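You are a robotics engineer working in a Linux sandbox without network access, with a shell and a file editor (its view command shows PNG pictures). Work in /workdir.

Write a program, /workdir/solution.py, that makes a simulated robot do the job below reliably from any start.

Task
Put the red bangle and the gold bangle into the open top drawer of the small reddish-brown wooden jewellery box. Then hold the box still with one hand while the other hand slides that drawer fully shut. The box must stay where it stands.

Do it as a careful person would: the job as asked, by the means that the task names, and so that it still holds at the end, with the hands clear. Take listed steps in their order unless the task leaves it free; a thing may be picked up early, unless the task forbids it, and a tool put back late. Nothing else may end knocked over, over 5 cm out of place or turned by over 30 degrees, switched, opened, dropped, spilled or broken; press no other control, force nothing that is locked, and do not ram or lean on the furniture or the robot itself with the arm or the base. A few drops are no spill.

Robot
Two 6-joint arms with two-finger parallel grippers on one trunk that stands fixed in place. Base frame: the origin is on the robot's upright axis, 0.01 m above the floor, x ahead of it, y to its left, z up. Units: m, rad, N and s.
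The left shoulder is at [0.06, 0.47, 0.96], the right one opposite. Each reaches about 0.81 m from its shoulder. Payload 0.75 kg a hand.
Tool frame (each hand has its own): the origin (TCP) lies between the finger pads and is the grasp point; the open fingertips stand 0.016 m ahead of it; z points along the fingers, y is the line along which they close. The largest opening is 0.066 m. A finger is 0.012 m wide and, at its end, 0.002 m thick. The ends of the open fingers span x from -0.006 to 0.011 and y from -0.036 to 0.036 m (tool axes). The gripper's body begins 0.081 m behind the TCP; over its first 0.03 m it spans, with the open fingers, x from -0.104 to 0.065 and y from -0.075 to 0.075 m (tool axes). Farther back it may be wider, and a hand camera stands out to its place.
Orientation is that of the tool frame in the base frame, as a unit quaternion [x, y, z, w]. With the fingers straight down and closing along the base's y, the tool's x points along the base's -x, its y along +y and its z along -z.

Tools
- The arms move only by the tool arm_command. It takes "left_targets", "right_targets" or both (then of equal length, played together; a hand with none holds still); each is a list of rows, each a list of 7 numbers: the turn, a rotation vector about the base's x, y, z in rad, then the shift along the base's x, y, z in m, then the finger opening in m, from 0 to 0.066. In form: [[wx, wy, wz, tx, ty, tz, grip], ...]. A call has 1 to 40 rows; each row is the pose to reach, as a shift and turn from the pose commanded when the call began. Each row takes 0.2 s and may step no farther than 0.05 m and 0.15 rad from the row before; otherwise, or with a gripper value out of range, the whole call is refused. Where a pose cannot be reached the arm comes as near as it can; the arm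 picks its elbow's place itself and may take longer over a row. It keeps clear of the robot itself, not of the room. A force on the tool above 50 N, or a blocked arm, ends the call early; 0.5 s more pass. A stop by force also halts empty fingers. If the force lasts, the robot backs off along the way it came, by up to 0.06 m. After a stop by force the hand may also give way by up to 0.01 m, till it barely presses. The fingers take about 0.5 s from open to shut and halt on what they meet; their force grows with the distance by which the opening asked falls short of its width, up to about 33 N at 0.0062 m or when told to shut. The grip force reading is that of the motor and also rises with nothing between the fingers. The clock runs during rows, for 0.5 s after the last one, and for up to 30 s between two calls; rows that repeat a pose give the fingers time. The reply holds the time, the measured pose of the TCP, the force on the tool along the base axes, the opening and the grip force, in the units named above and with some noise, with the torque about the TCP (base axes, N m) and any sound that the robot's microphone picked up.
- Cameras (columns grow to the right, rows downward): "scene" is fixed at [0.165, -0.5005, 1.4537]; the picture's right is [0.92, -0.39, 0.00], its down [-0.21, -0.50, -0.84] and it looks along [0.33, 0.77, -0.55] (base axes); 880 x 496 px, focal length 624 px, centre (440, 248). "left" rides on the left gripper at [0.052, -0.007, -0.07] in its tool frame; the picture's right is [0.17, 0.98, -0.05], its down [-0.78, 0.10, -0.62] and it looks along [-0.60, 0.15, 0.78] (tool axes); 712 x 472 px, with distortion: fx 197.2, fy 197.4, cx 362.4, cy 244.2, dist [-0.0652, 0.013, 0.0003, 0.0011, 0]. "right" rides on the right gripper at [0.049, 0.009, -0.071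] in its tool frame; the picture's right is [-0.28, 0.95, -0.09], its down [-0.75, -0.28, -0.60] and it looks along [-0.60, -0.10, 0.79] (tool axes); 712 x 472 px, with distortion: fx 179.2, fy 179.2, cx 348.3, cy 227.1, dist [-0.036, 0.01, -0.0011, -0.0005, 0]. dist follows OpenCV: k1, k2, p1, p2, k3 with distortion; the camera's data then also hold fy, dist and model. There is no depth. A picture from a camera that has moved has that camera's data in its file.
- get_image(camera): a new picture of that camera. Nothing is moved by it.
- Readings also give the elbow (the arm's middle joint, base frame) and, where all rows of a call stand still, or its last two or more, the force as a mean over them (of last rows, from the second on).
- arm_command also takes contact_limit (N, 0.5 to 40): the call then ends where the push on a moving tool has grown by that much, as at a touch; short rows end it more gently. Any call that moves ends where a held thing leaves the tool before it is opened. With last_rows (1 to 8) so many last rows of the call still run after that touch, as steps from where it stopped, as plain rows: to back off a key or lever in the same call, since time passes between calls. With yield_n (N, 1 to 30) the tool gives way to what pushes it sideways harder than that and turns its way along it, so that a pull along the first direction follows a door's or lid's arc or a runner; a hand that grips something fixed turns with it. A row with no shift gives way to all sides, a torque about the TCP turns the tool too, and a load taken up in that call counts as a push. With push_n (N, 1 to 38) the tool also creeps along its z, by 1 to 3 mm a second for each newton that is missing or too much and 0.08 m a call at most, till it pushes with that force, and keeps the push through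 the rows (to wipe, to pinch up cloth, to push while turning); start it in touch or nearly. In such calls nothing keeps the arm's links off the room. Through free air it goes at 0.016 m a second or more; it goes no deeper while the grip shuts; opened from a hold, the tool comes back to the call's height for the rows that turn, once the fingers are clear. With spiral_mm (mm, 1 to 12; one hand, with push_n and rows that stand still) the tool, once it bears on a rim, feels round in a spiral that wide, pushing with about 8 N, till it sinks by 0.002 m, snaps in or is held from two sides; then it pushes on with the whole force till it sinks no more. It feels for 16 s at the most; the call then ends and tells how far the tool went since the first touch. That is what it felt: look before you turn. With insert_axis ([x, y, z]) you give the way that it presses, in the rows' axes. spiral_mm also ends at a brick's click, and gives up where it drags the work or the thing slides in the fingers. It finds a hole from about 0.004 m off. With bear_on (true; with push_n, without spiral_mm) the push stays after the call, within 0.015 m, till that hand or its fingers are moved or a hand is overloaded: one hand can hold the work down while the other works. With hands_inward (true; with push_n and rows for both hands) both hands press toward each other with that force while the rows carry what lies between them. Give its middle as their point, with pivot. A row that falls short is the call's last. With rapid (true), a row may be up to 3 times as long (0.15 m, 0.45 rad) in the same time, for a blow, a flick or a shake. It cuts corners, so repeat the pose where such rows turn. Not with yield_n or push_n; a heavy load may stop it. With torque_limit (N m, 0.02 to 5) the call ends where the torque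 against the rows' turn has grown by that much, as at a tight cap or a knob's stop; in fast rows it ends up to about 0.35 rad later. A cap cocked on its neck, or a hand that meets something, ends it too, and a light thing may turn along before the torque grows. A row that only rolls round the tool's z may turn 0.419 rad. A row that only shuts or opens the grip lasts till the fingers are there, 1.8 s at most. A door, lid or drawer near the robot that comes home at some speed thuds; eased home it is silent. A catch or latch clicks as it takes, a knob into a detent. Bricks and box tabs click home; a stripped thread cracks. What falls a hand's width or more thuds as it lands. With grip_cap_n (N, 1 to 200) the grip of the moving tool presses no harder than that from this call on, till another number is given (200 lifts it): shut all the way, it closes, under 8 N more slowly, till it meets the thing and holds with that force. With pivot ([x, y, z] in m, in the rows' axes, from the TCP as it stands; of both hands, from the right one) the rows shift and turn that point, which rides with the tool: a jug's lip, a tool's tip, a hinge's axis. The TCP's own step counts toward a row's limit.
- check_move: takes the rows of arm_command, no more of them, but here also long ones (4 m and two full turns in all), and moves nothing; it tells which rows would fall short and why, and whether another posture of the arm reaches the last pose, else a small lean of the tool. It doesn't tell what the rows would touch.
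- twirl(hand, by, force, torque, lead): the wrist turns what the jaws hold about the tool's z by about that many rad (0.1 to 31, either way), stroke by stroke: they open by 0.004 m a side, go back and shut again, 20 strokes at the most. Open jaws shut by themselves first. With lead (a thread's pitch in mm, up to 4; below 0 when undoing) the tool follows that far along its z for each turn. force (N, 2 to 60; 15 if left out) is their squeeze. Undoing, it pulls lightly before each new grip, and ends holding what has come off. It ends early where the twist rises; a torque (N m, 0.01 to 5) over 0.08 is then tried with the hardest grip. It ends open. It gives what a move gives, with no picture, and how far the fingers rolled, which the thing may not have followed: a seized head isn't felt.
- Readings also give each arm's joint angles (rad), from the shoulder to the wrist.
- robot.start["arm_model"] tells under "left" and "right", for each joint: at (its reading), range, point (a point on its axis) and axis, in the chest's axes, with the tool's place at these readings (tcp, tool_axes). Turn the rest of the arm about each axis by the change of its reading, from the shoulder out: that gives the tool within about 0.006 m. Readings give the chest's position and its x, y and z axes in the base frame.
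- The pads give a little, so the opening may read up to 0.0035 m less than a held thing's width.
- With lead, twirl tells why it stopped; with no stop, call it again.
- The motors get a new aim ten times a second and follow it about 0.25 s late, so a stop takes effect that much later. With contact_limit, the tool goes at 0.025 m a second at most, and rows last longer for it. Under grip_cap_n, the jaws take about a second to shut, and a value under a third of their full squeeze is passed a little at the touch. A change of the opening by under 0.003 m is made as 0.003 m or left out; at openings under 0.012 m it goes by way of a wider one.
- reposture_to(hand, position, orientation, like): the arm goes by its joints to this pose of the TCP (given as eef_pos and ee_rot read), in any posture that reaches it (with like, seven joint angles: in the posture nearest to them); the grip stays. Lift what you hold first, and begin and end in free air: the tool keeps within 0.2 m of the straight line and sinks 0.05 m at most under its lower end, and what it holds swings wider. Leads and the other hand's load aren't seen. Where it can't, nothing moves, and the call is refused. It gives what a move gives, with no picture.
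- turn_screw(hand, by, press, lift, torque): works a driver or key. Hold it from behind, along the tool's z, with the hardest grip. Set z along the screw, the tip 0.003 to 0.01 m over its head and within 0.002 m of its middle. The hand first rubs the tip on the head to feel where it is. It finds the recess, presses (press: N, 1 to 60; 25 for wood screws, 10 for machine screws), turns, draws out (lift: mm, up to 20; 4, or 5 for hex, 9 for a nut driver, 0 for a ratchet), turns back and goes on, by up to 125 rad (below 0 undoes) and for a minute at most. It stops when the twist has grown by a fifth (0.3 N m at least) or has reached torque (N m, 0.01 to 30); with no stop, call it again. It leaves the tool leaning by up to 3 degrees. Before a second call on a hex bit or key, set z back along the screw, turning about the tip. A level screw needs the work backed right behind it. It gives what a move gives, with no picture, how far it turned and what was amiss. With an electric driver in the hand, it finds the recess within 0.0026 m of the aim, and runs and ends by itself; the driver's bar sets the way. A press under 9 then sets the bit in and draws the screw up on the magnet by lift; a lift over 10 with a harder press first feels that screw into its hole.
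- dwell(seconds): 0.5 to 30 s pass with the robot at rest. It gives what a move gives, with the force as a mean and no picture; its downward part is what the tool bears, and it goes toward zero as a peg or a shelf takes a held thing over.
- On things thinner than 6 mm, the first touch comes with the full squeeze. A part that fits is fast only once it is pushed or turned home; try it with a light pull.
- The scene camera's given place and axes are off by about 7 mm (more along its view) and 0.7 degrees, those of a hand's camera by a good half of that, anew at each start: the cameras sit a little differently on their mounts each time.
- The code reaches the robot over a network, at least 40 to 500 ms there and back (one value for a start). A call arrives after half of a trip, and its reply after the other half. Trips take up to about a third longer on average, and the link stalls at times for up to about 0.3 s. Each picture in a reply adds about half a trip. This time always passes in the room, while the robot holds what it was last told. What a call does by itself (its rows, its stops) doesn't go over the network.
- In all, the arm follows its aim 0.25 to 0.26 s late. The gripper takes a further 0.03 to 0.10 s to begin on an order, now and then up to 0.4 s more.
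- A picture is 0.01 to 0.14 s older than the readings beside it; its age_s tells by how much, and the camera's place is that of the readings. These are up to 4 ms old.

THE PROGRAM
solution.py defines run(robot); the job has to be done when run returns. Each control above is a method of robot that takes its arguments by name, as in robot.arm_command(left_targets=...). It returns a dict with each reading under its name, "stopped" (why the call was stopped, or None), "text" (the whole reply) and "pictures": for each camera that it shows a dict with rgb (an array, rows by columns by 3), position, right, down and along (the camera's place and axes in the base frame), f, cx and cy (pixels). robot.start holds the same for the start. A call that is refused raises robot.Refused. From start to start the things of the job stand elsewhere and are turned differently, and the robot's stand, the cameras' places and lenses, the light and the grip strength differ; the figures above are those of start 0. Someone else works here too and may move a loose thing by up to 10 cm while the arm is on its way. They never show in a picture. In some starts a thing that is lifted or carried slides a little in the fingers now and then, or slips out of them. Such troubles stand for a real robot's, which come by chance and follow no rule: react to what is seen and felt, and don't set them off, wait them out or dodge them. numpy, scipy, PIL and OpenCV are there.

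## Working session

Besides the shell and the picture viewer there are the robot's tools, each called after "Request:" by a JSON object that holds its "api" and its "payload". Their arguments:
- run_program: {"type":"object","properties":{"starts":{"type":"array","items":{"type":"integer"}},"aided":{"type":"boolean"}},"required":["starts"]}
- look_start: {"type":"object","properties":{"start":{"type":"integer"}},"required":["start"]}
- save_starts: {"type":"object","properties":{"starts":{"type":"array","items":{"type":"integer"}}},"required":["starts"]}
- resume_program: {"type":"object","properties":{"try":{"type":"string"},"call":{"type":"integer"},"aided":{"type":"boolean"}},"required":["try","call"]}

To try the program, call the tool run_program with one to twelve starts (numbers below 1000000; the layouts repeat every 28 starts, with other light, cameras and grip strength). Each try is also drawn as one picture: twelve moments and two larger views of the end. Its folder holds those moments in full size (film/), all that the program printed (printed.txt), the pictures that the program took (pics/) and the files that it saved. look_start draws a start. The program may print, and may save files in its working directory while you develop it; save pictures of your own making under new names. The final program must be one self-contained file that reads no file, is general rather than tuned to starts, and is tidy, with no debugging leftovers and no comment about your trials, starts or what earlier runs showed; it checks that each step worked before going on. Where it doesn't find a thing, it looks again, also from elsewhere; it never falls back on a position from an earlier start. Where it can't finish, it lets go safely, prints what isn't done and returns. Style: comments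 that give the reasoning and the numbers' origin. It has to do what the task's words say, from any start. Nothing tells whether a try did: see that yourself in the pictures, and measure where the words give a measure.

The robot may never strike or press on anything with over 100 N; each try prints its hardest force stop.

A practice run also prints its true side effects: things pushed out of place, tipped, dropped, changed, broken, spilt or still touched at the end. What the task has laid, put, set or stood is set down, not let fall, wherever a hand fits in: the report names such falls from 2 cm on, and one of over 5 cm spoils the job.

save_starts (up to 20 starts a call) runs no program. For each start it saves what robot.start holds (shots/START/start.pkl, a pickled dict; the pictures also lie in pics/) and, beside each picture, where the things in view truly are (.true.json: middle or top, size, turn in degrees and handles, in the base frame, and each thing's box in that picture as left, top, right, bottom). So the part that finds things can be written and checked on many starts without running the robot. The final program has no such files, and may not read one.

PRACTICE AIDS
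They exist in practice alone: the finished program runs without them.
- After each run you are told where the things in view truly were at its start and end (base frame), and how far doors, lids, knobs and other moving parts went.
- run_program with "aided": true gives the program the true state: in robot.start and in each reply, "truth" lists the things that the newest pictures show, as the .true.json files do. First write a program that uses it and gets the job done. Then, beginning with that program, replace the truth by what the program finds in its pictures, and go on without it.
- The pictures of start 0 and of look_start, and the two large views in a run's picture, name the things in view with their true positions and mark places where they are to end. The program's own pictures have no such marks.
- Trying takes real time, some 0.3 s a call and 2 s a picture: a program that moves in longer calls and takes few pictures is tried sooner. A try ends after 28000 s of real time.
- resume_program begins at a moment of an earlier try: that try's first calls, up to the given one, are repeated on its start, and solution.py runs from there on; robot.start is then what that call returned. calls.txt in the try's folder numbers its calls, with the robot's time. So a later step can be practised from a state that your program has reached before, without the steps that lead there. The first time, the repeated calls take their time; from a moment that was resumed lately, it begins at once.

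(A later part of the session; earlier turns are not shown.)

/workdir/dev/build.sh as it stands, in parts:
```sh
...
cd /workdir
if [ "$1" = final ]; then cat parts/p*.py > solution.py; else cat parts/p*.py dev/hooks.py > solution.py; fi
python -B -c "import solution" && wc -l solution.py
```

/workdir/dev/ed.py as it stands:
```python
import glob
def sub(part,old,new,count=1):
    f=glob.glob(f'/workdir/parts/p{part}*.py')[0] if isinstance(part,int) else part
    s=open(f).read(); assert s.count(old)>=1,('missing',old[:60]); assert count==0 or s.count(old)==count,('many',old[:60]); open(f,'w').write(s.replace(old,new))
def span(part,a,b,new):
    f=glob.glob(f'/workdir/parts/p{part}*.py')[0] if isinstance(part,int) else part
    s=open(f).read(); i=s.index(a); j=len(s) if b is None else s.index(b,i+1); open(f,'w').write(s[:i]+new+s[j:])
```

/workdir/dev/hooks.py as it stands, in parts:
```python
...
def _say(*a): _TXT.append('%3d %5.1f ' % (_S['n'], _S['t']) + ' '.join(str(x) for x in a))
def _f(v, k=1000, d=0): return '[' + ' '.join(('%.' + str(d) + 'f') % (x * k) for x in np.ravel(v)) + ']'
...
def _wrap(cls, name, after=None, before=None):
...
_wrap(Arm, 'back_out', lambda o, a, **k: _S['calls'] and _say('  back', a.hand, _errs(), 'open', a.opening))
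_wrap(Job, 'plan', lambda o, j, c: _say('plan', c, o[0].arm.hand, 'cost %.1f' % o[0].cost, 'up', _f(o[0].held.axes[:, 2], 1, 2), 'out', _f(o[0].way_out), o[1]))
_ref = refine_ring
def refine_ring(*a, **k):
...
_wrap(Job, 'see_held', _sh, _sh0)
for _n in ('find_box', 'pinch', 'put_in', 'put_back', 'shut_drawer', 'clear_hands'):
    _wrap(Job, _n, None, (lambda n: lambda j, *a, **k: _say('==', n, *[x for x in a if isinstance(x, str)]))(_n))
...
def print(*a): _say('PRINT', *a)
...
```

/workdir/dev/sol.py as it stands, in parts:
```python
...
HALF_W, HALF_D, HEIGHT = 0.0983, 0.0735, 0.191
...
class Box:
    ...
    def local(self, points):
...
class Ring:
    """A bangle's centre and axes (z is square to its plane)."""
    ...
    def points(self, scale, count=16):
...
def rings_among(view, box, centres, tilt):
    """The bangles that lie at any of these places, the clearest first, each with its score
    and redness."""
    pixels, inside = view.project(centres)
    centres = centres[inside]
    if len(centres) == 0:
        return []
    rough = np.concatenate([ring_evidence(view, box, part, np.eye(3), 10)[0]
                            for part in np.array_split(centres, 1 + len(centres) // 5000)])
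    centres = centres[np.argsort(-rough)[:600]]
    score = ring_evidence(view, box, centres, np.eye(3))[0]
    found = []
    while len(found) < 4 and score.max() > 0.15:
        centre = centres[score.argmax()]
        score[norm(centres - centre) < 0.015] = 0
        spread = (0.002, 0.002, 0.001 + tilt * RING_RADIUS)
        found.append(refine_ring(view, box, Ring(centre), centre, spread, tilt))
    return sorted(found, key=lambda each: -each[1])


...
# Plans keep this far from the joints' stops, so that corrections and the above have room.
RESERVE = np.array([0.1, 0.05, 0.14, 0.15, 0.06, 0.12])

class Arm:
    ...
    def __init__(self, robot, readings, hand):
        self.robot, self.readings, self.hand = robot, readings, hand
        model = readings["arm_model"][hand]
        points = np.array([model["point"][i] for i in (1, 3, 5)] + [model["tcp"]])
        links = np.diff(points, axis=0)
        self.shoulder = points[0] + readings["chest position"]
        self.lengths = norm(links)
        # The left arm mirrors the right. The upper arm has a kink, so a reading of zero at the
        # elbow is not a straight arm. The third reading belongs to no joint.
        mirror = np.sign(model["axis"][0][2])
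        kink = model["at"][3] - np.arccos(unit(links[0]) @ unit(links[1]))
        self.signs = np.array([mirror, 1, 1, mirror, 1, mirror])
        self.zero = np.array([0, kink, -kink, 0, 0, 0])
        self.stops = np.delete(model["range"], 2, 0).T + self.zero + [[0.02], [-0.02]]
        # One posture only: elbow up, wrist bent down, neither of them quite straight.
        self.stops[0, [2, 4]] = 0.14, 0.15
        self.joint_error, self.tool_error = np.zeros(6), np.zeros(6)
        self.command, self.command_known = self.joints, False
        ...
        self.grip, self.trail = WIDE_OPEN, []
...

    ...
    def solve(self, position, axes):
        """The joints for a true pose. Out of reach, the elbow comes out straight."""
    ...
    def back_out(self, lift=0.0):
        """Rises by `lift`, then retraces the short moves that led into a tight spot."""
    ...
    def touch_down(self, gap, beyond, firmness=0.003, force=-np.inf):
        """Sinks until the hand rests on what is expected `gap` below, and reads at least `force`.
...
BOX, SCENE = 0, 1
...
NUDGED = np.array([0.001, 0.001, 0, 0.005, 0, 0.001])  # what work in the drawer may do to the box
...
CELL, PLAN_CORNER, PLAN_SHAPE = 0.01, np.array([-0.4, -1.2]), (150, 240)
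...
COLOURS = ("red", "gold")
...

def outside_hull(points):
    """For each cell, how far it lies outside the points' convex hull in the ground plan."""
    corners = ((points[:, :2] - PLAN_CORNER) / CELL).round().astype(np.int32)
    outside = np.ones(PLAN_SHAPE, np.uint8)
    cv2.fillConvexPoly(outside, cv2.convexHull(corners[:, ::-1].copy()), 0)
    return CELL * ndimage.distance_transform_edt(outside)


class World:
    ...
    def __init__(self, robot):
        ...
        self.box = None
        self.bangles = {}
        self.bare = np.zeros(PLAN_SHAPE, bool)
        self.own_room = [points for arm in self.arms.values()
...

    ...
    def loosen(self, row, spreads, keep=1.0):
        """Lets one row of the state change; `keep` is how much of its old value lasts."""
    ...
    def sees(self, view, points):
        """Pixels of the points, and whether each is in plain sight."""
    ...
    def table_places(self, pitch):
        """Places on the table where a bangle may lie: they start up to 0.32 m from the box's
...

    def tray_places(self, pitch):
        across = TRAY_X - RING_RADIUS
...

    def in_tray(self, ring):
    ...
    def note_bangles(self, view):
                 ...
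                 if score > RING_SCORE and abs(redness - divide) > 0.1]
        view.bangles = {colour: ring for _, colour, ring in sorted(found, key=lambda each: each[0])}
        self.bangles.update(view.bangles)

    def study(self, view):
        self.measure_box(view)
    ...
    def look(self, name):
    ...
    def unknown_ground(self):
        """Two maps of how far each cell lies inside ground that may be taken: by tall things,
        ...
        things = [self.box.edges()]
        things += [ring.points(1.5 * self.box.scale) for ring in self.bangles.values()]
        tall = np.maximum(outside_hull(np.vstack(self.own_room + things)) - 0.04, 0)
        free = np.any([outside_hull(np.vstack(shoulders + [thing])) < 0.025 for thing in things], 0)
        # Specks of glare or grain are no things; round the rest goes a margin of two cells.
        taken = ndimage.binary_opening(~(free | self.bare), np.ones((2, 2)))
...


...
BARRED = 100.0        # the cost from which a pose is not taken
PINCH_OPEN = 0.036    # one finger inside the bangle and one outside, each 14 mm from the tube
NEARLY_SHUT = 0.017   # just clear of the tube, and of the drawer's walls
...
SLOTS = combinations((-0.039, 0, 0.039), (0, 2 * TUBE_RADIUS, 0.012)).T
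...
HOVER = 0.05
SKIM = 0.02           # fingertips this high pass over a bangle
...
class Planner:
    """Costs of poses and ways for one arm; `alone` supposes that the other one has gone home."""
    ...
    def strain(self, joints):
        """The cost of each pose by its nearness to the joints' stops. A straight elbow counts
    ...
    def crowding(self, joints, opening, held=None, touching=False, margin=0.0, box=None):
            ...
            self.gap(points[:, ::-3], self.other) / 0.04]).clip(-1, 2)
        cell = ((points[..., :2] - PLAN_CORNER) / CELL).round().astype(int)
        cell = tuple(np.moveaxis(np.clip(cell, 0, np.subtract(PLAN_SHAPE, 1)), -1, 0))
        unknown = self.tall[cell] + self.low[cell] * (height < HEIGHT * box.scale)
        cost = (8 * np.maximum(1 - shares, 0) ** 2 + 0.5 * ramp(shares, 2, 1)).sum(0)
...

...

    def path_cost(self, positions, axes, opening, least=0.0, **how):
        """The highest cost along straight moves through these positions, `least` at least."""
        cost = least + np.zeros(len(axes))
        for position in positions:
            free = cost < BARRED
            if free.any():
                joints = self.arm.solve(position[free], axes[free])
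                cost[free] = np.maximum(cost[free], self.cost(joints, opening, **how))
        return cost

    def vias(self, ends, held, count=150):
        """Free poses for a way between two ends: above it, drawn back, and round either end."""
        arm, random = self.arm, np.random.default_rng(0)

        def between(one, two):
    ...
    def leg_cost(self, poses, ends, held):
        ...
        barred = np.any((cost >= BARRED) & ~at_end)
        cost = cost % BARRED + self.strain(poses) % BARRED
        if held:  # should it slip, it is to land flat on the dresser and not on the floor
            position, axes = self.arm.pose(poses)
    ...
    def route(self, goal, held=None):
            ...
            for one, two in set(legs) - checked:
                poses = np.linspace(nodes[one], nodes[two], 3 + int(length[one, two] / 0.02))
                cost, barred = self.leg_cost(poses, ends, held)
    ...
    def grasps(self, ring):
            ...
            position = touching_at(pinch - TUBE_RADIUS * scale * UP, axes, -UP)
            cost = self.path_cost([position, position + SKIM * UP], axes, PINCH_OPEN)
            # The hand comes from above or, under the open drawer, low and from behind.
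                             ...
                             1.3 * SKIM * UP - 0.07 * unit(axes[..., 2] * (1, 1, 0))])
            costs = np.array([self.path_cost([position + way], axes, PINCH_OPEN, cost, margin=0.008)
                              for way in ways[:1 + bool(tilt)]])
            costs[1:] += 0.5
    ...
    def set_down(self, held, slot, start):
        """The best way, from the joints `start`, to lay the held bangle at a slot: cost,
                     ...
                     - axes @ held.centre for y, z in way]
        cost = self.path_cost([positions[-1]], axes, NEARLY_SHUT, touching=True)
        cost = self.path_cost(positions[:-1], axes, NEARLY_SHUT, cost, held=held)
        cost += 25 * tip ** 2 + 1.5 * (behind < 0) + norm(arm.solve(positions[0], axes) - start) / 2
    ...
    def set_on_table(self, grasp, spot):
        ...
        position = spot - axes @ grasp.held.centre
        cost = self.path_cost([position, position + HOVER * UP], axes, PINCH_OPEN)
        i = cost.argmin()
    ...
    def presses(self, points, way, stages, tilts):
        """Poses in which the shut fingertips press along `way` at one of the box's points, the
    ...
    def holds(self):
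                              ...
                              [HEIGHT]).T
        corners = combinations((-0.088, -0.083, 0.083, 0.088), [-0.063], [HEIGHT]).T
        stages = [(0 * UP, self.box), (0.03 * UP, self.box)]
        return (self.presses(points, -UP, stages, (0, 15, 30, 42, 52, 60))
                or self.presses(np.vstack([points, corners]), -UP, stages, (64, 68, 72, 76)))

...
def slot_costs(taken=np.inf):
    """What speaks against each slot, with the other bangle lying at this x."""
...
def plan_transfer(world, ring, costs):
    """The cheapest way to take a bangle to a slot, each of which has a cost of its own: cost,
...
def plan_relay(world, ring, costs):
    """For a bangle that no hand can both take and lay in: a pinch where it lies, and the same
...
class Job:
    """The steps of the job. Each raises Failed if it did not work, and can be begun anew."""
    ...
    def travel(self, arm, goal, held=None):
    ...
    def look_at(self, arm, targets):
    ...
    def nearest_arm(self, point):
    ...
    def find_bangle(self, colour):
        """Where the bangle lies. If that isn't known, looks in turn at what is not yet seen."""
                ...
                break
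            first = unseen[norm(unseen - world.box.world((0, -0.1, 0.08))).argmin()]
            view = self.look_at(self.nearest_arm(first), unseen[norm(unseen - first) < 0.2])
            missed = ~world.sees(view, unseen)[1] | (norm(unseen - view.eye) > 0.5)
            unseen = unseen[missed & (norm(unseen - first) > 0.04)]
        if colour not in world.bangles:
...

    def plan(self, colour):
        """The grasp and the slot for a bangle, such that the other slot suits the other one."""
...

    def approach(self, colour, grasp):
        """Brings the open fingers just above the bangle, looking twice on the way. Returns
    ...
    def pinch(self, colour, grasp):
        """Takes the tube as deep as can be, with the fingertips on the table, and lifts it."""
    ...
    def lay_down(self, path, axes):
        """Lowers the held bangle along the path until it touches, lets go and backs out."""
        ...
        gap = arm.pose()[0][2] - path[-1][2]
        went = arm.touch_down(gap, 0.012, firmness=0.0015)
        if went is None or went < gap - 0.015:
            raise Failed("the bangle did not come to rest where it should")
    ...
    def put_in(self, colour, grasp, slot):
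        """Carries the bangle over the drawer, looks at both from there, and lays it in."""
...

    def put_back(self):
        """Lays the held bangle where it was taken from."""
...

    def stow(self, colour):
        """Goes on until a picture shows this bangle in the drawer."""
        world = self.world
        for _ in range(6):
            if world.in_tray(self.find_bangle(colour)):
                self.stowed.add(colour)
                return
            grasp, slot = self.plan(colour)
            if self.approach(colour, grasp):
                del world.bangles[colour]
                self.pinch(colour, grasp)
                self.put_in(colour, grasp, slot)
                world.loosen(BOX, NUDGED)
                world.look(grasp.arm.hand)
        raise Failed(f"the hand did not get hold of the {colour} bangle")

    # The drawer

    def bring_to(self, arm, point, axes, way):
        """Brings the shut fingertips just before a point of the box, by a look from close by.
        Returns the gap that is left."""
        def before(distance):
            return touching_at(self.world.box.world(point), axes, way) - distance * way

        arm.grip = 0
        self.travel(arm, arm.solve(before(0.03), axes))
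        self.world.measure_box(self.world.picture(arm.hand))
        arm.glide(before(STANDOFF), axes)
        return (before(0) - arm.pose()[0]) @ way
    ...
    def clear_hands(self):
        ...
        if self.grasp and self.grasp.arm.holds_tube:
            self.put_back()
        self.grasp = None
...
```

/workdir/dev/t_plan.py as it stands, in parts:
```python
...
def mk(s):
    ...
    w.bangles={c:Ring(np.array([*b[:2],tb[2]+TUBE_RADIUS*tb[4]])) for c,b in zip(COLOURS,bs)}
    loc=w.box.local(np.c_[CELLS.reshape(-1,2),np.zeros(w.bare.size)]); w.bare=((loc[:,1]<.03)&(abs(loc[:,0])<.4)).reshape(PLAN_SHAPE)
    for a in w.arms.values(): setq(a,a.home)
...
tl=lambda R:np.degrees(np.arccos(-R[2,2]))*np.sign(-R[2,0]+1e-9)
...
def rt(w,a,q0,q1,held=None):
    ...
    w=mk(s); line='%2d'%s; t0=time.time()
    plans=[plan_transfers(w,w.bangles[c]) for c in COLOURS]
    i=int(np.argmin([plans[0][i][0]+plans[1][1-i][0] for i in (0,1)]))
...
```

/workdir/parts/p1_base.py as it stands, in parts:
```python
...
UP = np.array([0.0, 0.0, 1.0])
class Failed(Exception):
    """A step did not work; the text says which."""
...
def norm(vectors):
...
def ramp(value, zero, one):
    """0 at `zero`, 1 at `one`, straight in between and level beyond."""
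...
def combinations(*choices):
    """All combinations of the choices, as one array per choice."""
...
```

```bash
cd /workdir && python - <<'E'
import sys; sys.path.insert(0,'dev')
from ed import *
sub(4,'sorted(found, key=lambda each: -each[1])','found')
sub(4,'''    """The bangles that lie at any of these places, the clearest first, each with its score
    and redness."""''','''    """The bangles that lie at any of these places, each with its score and redness."""''')
sub(6,'sorted(found, key=lambda each: each[0])','sorted(found, key=first)')
sub(6,'''        self.bangles.update(view.bangles)
''','''        self.bangles.update(view.bangles)
        self.lain += [ring for ring in view.bangles.values() if not self.in_tray(ring)]
''')
sub(6,'''        self.bangles = {}
        self.bare''','''        self.bangles, self.lain = {}, []
        self.bare''')
sub(6,'''    def tray_places''','''    def spare_places(self, ring):
        """Where else this bangle could lie. The table surely reaches from the box's foot to
        wherever a bangle has lain."""
        foot = self.box.world(combinations((-HALF_W, HALF_W), (-HALF_D, HALF_D), [0]).T)
        off_table = outside_hull(np.vstack([foot] + [each.points(0.5) for each in self.lain]))
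        places = self.table_places(0.03)
        places = places[(off_table + self.unknown_ground()[1])[cells_of(places)] == 0]
        for other in self.bangles.values():
            places = places[(norm(places - other.centre) > 0.1) | (other is ring)]
        return places

    def tray_places''')
sub(6,'''def outside_hull(points):
    """For each cell, how far it lies outside the points' convex hull in the ground plan."""
    corners = ((points[:, :2] - PLAN_CORNER) / CELL).round().astype(np.int32)
    outside = np.ones(PLAN_SHAPE, np.uint8)
    cv2.fillConvexPoly(outside, cv2.convexHull(corners[:, ::-1].copy()), 0)
''','''def cells_of(points):
    cells = ((points[..., :2] - PLAN_CORNER) / CELL).round().astype(np.int32)
    return tuple(cells[..., i].clip(0, size - 1) for i, size in enumerate(PLAN_SHAPE))


def outside_hull(points):
    """For each cell, how far it lies outside the points' convex hull in the ground plan."""
    outside = np.ones(PLAN_SHAPE, np.uint8)
    cv2.fillConvexPoly(outside, cv2.convexHull(np.stack(cells_of(points)[::-1], 1)), 0)
''')
sub(6,'''for ring in self.bangles.values()]
        tall''','''for ring in self.lain]
        tall''')
sub(6,'''        free = np.any([outside_hull(np.vstack(shoulders + [thing])) < 0.025 for thing in things], 0)
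''','''        free = np.any([outside_hull(np.vstack(shoulders + [each])) < 0.025 for each in things], 0)
''')
sub(7,'''        cell = ((points[..., :2] - PLAN_CORNER) / CELL).round().astype(int)
        cell = tuple(np.moveaxis(np.clip(cell, 0, np.subtract(PLAN_SHAPE, 1)), -1, 0))
        unknown = self.tall[cell] + self.low[cell] *''','''        cells = cells_of(points)
        unknown = self.tall[cells] + self.low[cells] *''')
span(8,'    def plan(self','    def approach','''    def slot_wishes(self, colour):
        """The cost of each slot for this bangle: it is to leave the other one a good place."""
        world = self.world
        other = next((ring for name, ring in world.bangles.items() if name != colour), None)
        if other is None:
            return slot_costs() + 2 * (SLOTS[:, 0] == 0)
        if world.in_tray(other):
            return slot_costs(world.box.local(other.centre)[0])
        left_over = {x: plan_transfer(world, other, slot_costs(x))[0] for x in set(SLOTS[:, 0])}
        return slot_costs() + [min(left_over[x], 20) + (x == 0) for x in SLOTS[:, 0]]

''')
span(8,'    def stow','    # The drawer','''    def stow(self, colour):
        """Goes on until a picture shows this bangle in the drawer."""
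        world = self.world
        for _ in range(6):
            ring = self.find_bangle(colour)
            if world.in_tray(ring):
                self.stowed.add(colour)
                return
            wishes = self.slot_wishes(colour)
            _, grasp, slot = plan_transfer(world, ring, wishes)
            if grasp is None:
                _, grasp, elsewhere = plan_relay(world, ring, wishes)
            if grasp is None:
                del world.bangles[colour]  # a new look may show it better
                raise Failed(f"no hand can take the {colour} bangle to the drawer")
            if not self.approach(colour, grasp):
                continue
            del world.bangles[colour]
            self.pinch(colour, grasp)
            if slot is None:
                self.put_on_table(elsewhere)
            else:
                self.put_in(colour, grasp, slot)
            world.loosen(BOX, NUDGED)
            world.look(grasp.arm.hand)
        raise Failed(f"the hand did not get hold of the {colour} bangle")

''')
span(8,'    def put_back','    def stow','''    def put_on_table(self, grasp):
        """Lays the held bangle down, with the hand in the pose of this grasp."""
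        arm = grasp.arm
        arm.back_out()
        self.travel(arm, arm.solve(grasp.position + grasp.way_out, grasp.axes), grasp.held)
        self.lay_down([grasp.position + height * UP for height in (SKIM, 0)], grasp.axes)

''')
sub(8,'self.put_back()','self.put_on_table(self.grasp)')
sub(8,'''        went = arm.touch_down(gap, 0.012, firmness=0.0015)
        if went is None or went < gap - 0.015:''','''        went = arm.touch_down(gap, 0.02, firmness=0.0015)
        if went is None or went < gap - 0.012:''')
sub(8,'''            first = unseen[norm(unseen - world.box.world((0, -0.1, 0.08))).argmin()]
            view = self.look_at(self.nearest_arm(first), unseen[norm(unseen - first) < 0.2])
            missed = ~world.sees(view, unseen)[1] | (norm(unseen - view.eye) > 0.5)
            unseen = unseen[missed & (norm(unseen - first) > 0.04)]''','''            spot = unseen[norm(unseen - world.box.world((0, -0.1, 0.08))).argmin()]
            view = self.look_at(self.nearest_arm(spot), unseen[norm(unseen - spot) < 0.2])
            missed = ~world.sees(view, unseen)[1] | (norm(unseen - view.eye) > 0.5)
            unseen = unseen[missed & (norm(unseen - spot) > 0.04)]''')
sub(5,'RESERVE = np.array([0.1, 0.05, 0.14, 0.15, 0.06, 0.12])','RESERVE = np.array([0.1, 0.04, 0.12, 0.15, 0.05, 0.12])')
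sub(5,'= 0.14, 0.15','= 0.12, 0.1')
sub(7,'''corners = combinations((-0.088, -0.083, 0.083, 0.088), [-0.063], [HEIGHT]).T''','''corners = combinations((-0.09, -0.085, 0.085, 0.09), (-0.065, -0.06), [HEIGHT]).T''')
sub(7,'''                or self.presses(np.vstack([points, corners]), -UP, stages, (64, 68, 72, 76)))''','''                or self.presses(np.vstack([points, corners]), -UP, stages, range(62, 82, 2)))''')
H='dev/hooks.py'
span(H,"_wrap(Job, 'plan'","_ref = refine_ring","""_wrap(Job, 'approach', None, lambda j, c, g: _say('plan', c, g.arm.hand, 'cost %.1f' % g.cost, 'up', _f(g.held.axes[:, 2], 1, 2), 'out', _f(g.way_out)))
_wrap(Job, 'lay_down', None, lambda j, path, axes: _say('lay', 'tilt %.0f' % np.degrees(np.arccos(-axes[2, 2])), 'tip %.0f' % np.degrees(np.arccos(min(1, (axes @ j.grasp.held.axes)[2, 2]))), _f(j.world.box.local(path[-1] + axes @ j.grasp.held.centre))))
""")
sub(H,"'put_back'","'put_on_table'")
span('dev/t_plan.py','    plans=[plan_transfers',"    try:\n        H,Q",'''    J=Job.__new__(Job); J.world=w
    for c in COLOURS:
        wish=J.slot_wishes(c); cost,g,slot=plan_transfer(w,w.bangles[c],wish); line+=' |'
        if g is None:
            cost,g,e=plan_relay(w,w.bangles[c],wish)
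            if g is None: line+=' NONE'; continue
            a=g.arm; w.bangles[c]=Ring(e.position+e.axes@e.held.centre); w.lain.append(w.bangles[c])
            line+=' relay %s%s %s'%(a.hand[0],(w.box.local(w.bangles[c].centre)[:2]*1e3).round(),rt(w,a,a.solve(g.position+g.way_out,g.axes),a.solve(e.position+e.way_out,e.axes),g.held))
            cost,g,slot=plan_transfer(w,w.bangles[c],wish)
        a=g.arm; q=a.solve(g.position+g.way_out,g.axes); p=Planner(w,a).set_down(g.held,slot,q); q2=a.solve(p[1][0],p[2])
        a.grip=PINCH_OPEN; r1=rt(w,a,a.home,q); a.grip=0
        line+=' %s %.0f,%.0f g%.1f t%.0f%s p%.1f t%.0f %s %s'%(a.hand[0],*slot*1e3,g.cost,tl(g.axes),'s'*bool(g.way_out[2]<.04),p[0],tl(p[2]),r1,rt(w,a,q,q2,g.held))
        w.bangles[c]=Ring(w.box.world((slot[0],-.08,.15)))
''')
sub('dev/t_plan.py','    loc=w.box.local','    w.lain=list(w.bangles.values())\n    loc=w.box.local')
E
export OMP_NUM_THREADS=1; python dev/t_plan.py 0 14 > /tmp/a.txt 2>&1 & sleep 3; cd /workdir; OMP_NUM_THREADS=1 python dev/t_plan.py 14 28 > /tmp/b.txt 2>&1; wait; cat /tmp/a.txt /tmp/b.txt | sed 's/| hold.* / /'
```

```text
 0 | l 39,0 g1.9 t-28 p3.7 t-38 4s/20 4s/14 | r -39,0 g2.3 t45 p6.6 t45 6s/21 3s/12  11s
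 1 | l -39,8 g0.6 t-28 p4.3 t-41 4s/47 3s/19 | relay r[-160.  -90.] 5s/5 l -39,8 g0.5 t-28 p4.3 t-41 4s/52 3s/29  16s
 2 | r -39,0 g2.3 t-37s p2.6 t-37 4s/62 9s/10 | r 39,0 g1.1 t-28 p1.0 t-28 6s/11 3s/18  10s
 3 | r 39,0 g0.7 t-28 p1.1 t-28 5s/40 3s/17 | r -39,0 g7.4 t-38s p2.9 t-38 7s/18 3s/19  7s
 4 | l -39,0 g0.9 t-28 p1.6 t-34 5s/26 3s/21 | r 39,0 g1.3 t-28s p2.9 t-35 4s/44 3s/25  9s
 5 | r -39,0 g0.5 t-28 p1.0 t-28 4s/98 3s/14 | r 39,0 g0.8 t-28 p1.2 t-28 6s/20 3s/18  6s
 6 | r 39,0 g0.5 t-28 p1.1 t-28 5s/84 4s/15 | r -39,0 g1.5 t27 p1.4 t27 6s/30 3s/16  7s
 7 | r 39,0 g0.6 t-28 p3.0 t-33 5s/51 4s/16 | r -39,0 g1.3 t27s p1.8 t27 5s/39 2s/12  7s
 8 | r 39,0 g1.2 t-37 p2.5 t-37 5s/42 3s/18 | r -39,0 g1.2 t-37 p1.9 t-37 6s/34 3s/18  6s
 9 | l -39,0 g0.1 t-16 p2.7 t-28 4s/93 3s/23 | r 39,0 g1.2 t-37 p1.6 t-37 6s/22 3s/19  6s
10 | r -39,0 g1.7 t-28 p1.1 t-28 5s/37 3s/17 | r 39,0 g0.7 t-16 p0.9 t-16 6s/29 3s/19  8s
11 | r -39,0 g0.1 t-16 p1.5 t-16 4s/85 3s/17 | r 39,0 g0.2 t-16 p1.3 t-16 6s/36 3s/17  12s
12 | r 39,0 g3.1 t-37 p1.6 t-37 6s/26 4s/14 | r -39,0 g1.0 t-28 p0.8 t-28 6s/25 4s/11  9s
13 | r 39,0 g0.5 t-28 p0.8 t-28 5s/56 3s/15 | r -39,0 g6.1 t-38s p2.1 t-38 7s/22 3s/8  6s
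14 | l -39,0 g0.8 t27 p3.7 t39 4s/41 3s/17 | r -39,8 g2.1 t-37s p3.4 t-44 6s/39 3s/4  7s
15 | r -39,0 g3.6 t-37s p1.9 t-37 4s/56 3s/19 | r 39,0 g1.3 t-28 p0.9 t-28 6s/21 3s/14  7s
16 | l -39,0 g0.9 t37 p6.8 t44 4s/41 3s/25 | r 39,0 g0.5 t16 p1.7 t16 4s/36 3s/18  9s
17 | l -39,0 g0.7 t27 p1.5 t27 5s/17 2s/11 | r 39,0 g0.8 t-28 p3.5 t-40 4s/30 4s/17  10s
18 | l -39,12 g0.7 t37 p8.2 t51 4s/50 3s/40 | r 39,0 g2.0 t-37s p1.3 t-37 4s/44 3s/21  12s
19 | r -39,0 g0.7 t-28 p1.5 t-28 4s/36 3s/16 | r 39,0 g0.3 t-16 p1.6 t-16 6s/23 3s/15  10s
20 | l -39,0 g0.5 t-28 p3.6 t-40 4s/117 3s/25 | r 39,0 g1.4 t-37 p6.3 t-44 5s/20 10s/12  19s
21 | r -39,0 g2.2 t-28s p1.0 t-28 4s/45 3s/20 | r 39,0 g1.0 t-16s p1.4 t-16 5s/45 3s/21  10s
22 | l -39,8 g1.1 t37 p4.5 t44 4s/35 3s/5 | r 39,0 g2.0 t-37s p8.7 t-51 5s/22 3s/22  9s
23 | r 39,0 g1.1 t-37 p4.0 t-44 4s/36 3s/7 | r -39,0 g1.3 t-37 p4.1 t-44 7s/24 3s/11  15s
24 | r -39,0 g1.2 t-37 p0.9 t-37 5s/62 4s/15 | r 39,0 g1.2 t-37 p0.9 t-37 7s/24 3s/9  6s
25 | l -39,0 g1.4 t27 p4.5 t34 3s/32 3s/14 | r 39,0 g1.1 t-37 p1.0 t-37 7s/22 3s/20  7s
26 | l -39,0 g0.5 t27 p3.2 t39 4s/59 3s/22 | r 39,0 g3.7 t-37s p1.9 t-37 5s/19 3s/18  10s
27 | l -39,0 g0.5 t-28 p2.9 t-34 4s/66 3s/24 | r 39,0 g0.7 t27 p1.4 t27 6s/22 3s/21  8s
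```

```bash
cd /workdir && python - <<'E'
import sys; sys.path.insert(0,'dev')
from ed import *
span(7,'    def path_cost','    def vias','''    def path_cost(self, positions, axes, opening, least=0.0, **how):
        """The highest cost along straight moves through these positions, `least` at least.
        The first position only says where the moves begin."""
        cost = least + np.zeros(len(axes))
        for start, end in zip(positions, positions[1:]):
            free = cost < BARRED
            if free.any():
                before, joints = self.arm.solve(np.array([start[free], end[free]]), axes[free])
                whirl = np.abs(joints - before).max(1)  # a nearly straight wrist swings round
                cost[free] = np.maximum(cost[free], self.cost(joints, opening, **how)
                                        + 3 * ramp(whirl, 0.4, 0.9) + BARRED * (whirl > 0.9))
        return cost

''')
sub(7,'self.path_cost([position, position + SKIM * UP], axes, PINCH_OPEN)','self.path_cost([position, position + SKIM * UP, position], axes, PINCH_OPEN)')
sub(7,'''            costs = np.array([self.path_cost([position + way], axes, PINCH_OPEN, cost, margin=0.008)
                              for way in ways[:1 + bool(tilt)]])''','''            costs = np.array([self.path_cost([position, position + way], axes, PINCH_OPEN, cost,
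                                             margin=0.008) for way in ways[:1 + bool(tilt)]])''')
sub(7,'''        cost = self.path_cost([positions[-1]], axes, NEARLY_SHUT, touching=True)
        cost = self.path_cost(positions[:-1], axes''','''        cost = self.path_cost(positions[-2:], axes, NEARLY_SHUT, touching=True)
        cost = self.path_cost(positions[::-1], axes''')
sub(7,'self.path_cost([position, position + HOVER * UP], axes, PINCH_OPEN)','self.path_cost([position, position + HOVER * UP, position], axes, PINCH_OPEN)')
sub(7,'''        cost = cost % BARRED + self.strain(poses) % BARRED
''','''        cost = (1 + cost % BARRED) ** 2 / 2 + self.strain(poses) % BARRED
''')
sub(7,'3 + int(length[one, two] / 0.02)','3 + int(length[one, two] / 0.015)')
E
cat > /tmp/x.py <<'E'
import sys; sys.path.insert(0,'/workdir/dev')
import t_plan
from t_plan import *
for s,c,wish in ((2,'red',slot_costs(.039)),(20,'gold',slot_costs(-.039))):
    w=mk(s); cost,g,slot=plan_transfer(w,w.bangles[c],wish); a=g.arm
    q=a.solve(g.position+g.way_out,g.axes); p=Planner(w,a).set_down(g.held,slot,q); q2=a.solve(p[1][0],p[2]); print(a.solve(g.position,g.axes),q,q2,rt(w,a,q,q2,g.held))
E
export OMP_NUM_THREADS=1; python /tmp/x.py; python dev/t_plan.py 1,2,13,14,20 > /tmp/a.txt 2>&1 & sleep 3; cd /workdir; OMP_NUM_THREADS=1 python dev/t_plan.py 22,23,24,3,12,19 > /tmp/b.txt 2>&1; wait; cat /tmp/a.txt /tmp/b.txt | sed 's/| hold.* / /'
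```

```text
Traceback (most recent call last):
  File "/workdir/dev/t_plan.py", line 31, in <module>
    wish=J.slot_wishes(c); cost,g,slot=plan_transfer(w,w.bangles[c],wish); line+=' |'
  File "/workdir/dev/sol.py", line 1523, in slot_wishes
    left_over = {x: plan_transfer(world, other, slot_costs(x))[0] for x in set(SLOTS[:, 0])}
                    ~~~~~~~~~~~~~^^^^^^^^^^^^^^^^^^^^^^^^^^^^^
  File "/workdir/dev/sol.py", line 1378, in plan_transfer
    grasps = [grasp for planner in planners.values() for grasp in planner.grasps(ring)]
                                                                  ~~~~~~~~~~~~~~^^^^^^
  File "/workdir/dev/sol.py", line 1274, in grasps
    cost = self.path_cost([position, position + SKIM * UP, position], axes, PINCH_OPEN)
  File "/workdir/dev/sol.py", line 1159, in path_cost
    before, joints = self.arm.solve(np.array([start[free], end[free]]), axes[free])
                     ~~~~~~~~~~~~~~^^^^^^^^^^^^^^^^^^^^^^^^^^^^^^^^^^^^^^^^^^^^^^^^
  File "/workdir/dev/sol.py", line 658, in solve
    rest = about("y", -lean - bend) @ about("z", -heading) @ axes
           ~~~~~^^^^^^^^^^^^^^^^^^^
  File "/workdir/dev/sol.py", line 45, in about
    return turn(np.multiply.outer(angle, np.eye(3)["xyz".index(axis)]))
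  File "/workdir/dev/sol.py", line 36, in turn
    return Rotation.from_rotvec(vector).as_matrix()
           ~~~~~~~~~~~~~~~~~~~~^^^^^^^^
  File "scipy/spatial/transform/_rotation.pyx", line 1280, in scipy.spatial.transform._rotation.Rotation.from_rotvec
ValueError: Expected `rot_vec` to have shape (3,) or (N, 3), got (2, 36, 3)
Traceback (most recent call last):
  File "/workdir/dev/t_plan.py", line 31, in <module>
    wish=J.slot_wishes(c); cost,g,slot=plan_transfer(w,w.bangles[c],wish); line+=' |'
  File "/workdir/dev/sol.py", line 1523, in slot_wishes
    left_over = {x: plan_transfer(world, other, slot_costs(x))[0] for x in set(SLOTS[:, 0])}
                    ~~~~~~~~~~~~~^^^^^^^^^^^^^^^^^^^^^^^^^^^^^
  File "/workdir/dev/sol.py", line 1378, in plan_transfer
    grasps = [grasp for planner in planners.values() for grasp in planner.grasps(ring)]
                                                                  ~~~~~~~~~~~~~~^^^^^^
  File "/workdir/dev/sol.py", line 1274, in grasps
    cost = self.path_cost([position, position + SKIM * UP, position], axes, PINCH_OPEN)
  File "/workdir/dev/sol.py", line 1159, in path_cost
    before, joints = self.arm.solve(np.array([start[free], end[free]]), axes[free])
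                     ~~~~~~~~~~~~~~^^^^^^^^^^^^^^^^^^^^^^^^^^^^^^^^^^^^^^^^^^^^^^^^
  File "/workdir/dev/sol.py", line 658, in solve
    rest = about("y", -lean - bend) @ about("z", -heading) @ axes
           ~~~~~^^^^^^^^^^^^^^^^^^^
  File "/workdir/dev/sol.py", line 45, in about
    return turn(np.multiply.outer(angle, np.eye(3)["xyz".index(axis)]))
  File "/workdir/dev/sol.py", line 36, in turn
    return Rotation.from_rotvec(vector).as_matrix()
           ~~~~~~~~~~~~~~~~~~~~^^^^^^^^
  File "scipy/spatial/transform/_rotation.pyx", line 1280, in scipy.spatial.transform._rotation.Rotation.from_rotvec
ValueError: Expected `rot_vec` to have shape (3,) or (N, 3), got (2, 36, 3)Traceback (most recent call last):
  File "/tmp/x.py", line 5, in <module>
    w=mk(s); cost,g,slot=plan_transfer(w,w.bangles[c],wish); a=g.arm
                         ~~~~~~~~~~~~~^^^^^^^^^^^^^^^^^^^^^
  File "/workdir/dev/sol.py", line 1378, in plan_transfer
    grasps = [grasp for planner in planners.values() for grasp in planner.grasps(ring)]
                                                                  ~~~~~~~~~~~~~~^^^^^^
  File "/workdir/dev/sol.py", line 1274, in grasps
    cost = self.path_cost([position, position + SKIM * UP, position], axes, PINCH_OPEN)
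  File "/workdir/dev/sol.py", line 1159, in path_cost
    before, joints = self.arm.solve(np.array([start[free], end[free]]), axes[free])
                     ~~~~~~~~~~~~~~^^^^^^^^^^^^^^^^^^^^^^^^^^^^^^^^^^^^^^^^^^^^^^^^
  File "/workdir/dev/sol.py", line 658, in solve
    rest = about("y", -lean - bend) @ about("z", -heading) @ axes
           ~~~~~^^^^^^^^^^^^^^^^^^^
  File "/workdir/dev/sol.py", line 45, in about
    return turn(np.multiply.outer(angle, np.eye(3)["xyz".index(axis)]))
  File "/workdir/dev/sol.py", line 36, in turn
    return Rotation.from_rotvec(vector).as_matrix()
           ~~~~~~~~~~~~~~~~~~~~^^^^^^^^
  File "scipy/spatial/transform/_rotation.pyx", line 1280, in scipy.spatial.transform._rotation.Rotation.from_rotvec
ValueError: Expected `rot_vec` to have shape (3,) or (N, 3), got (2, 36, 3)
```

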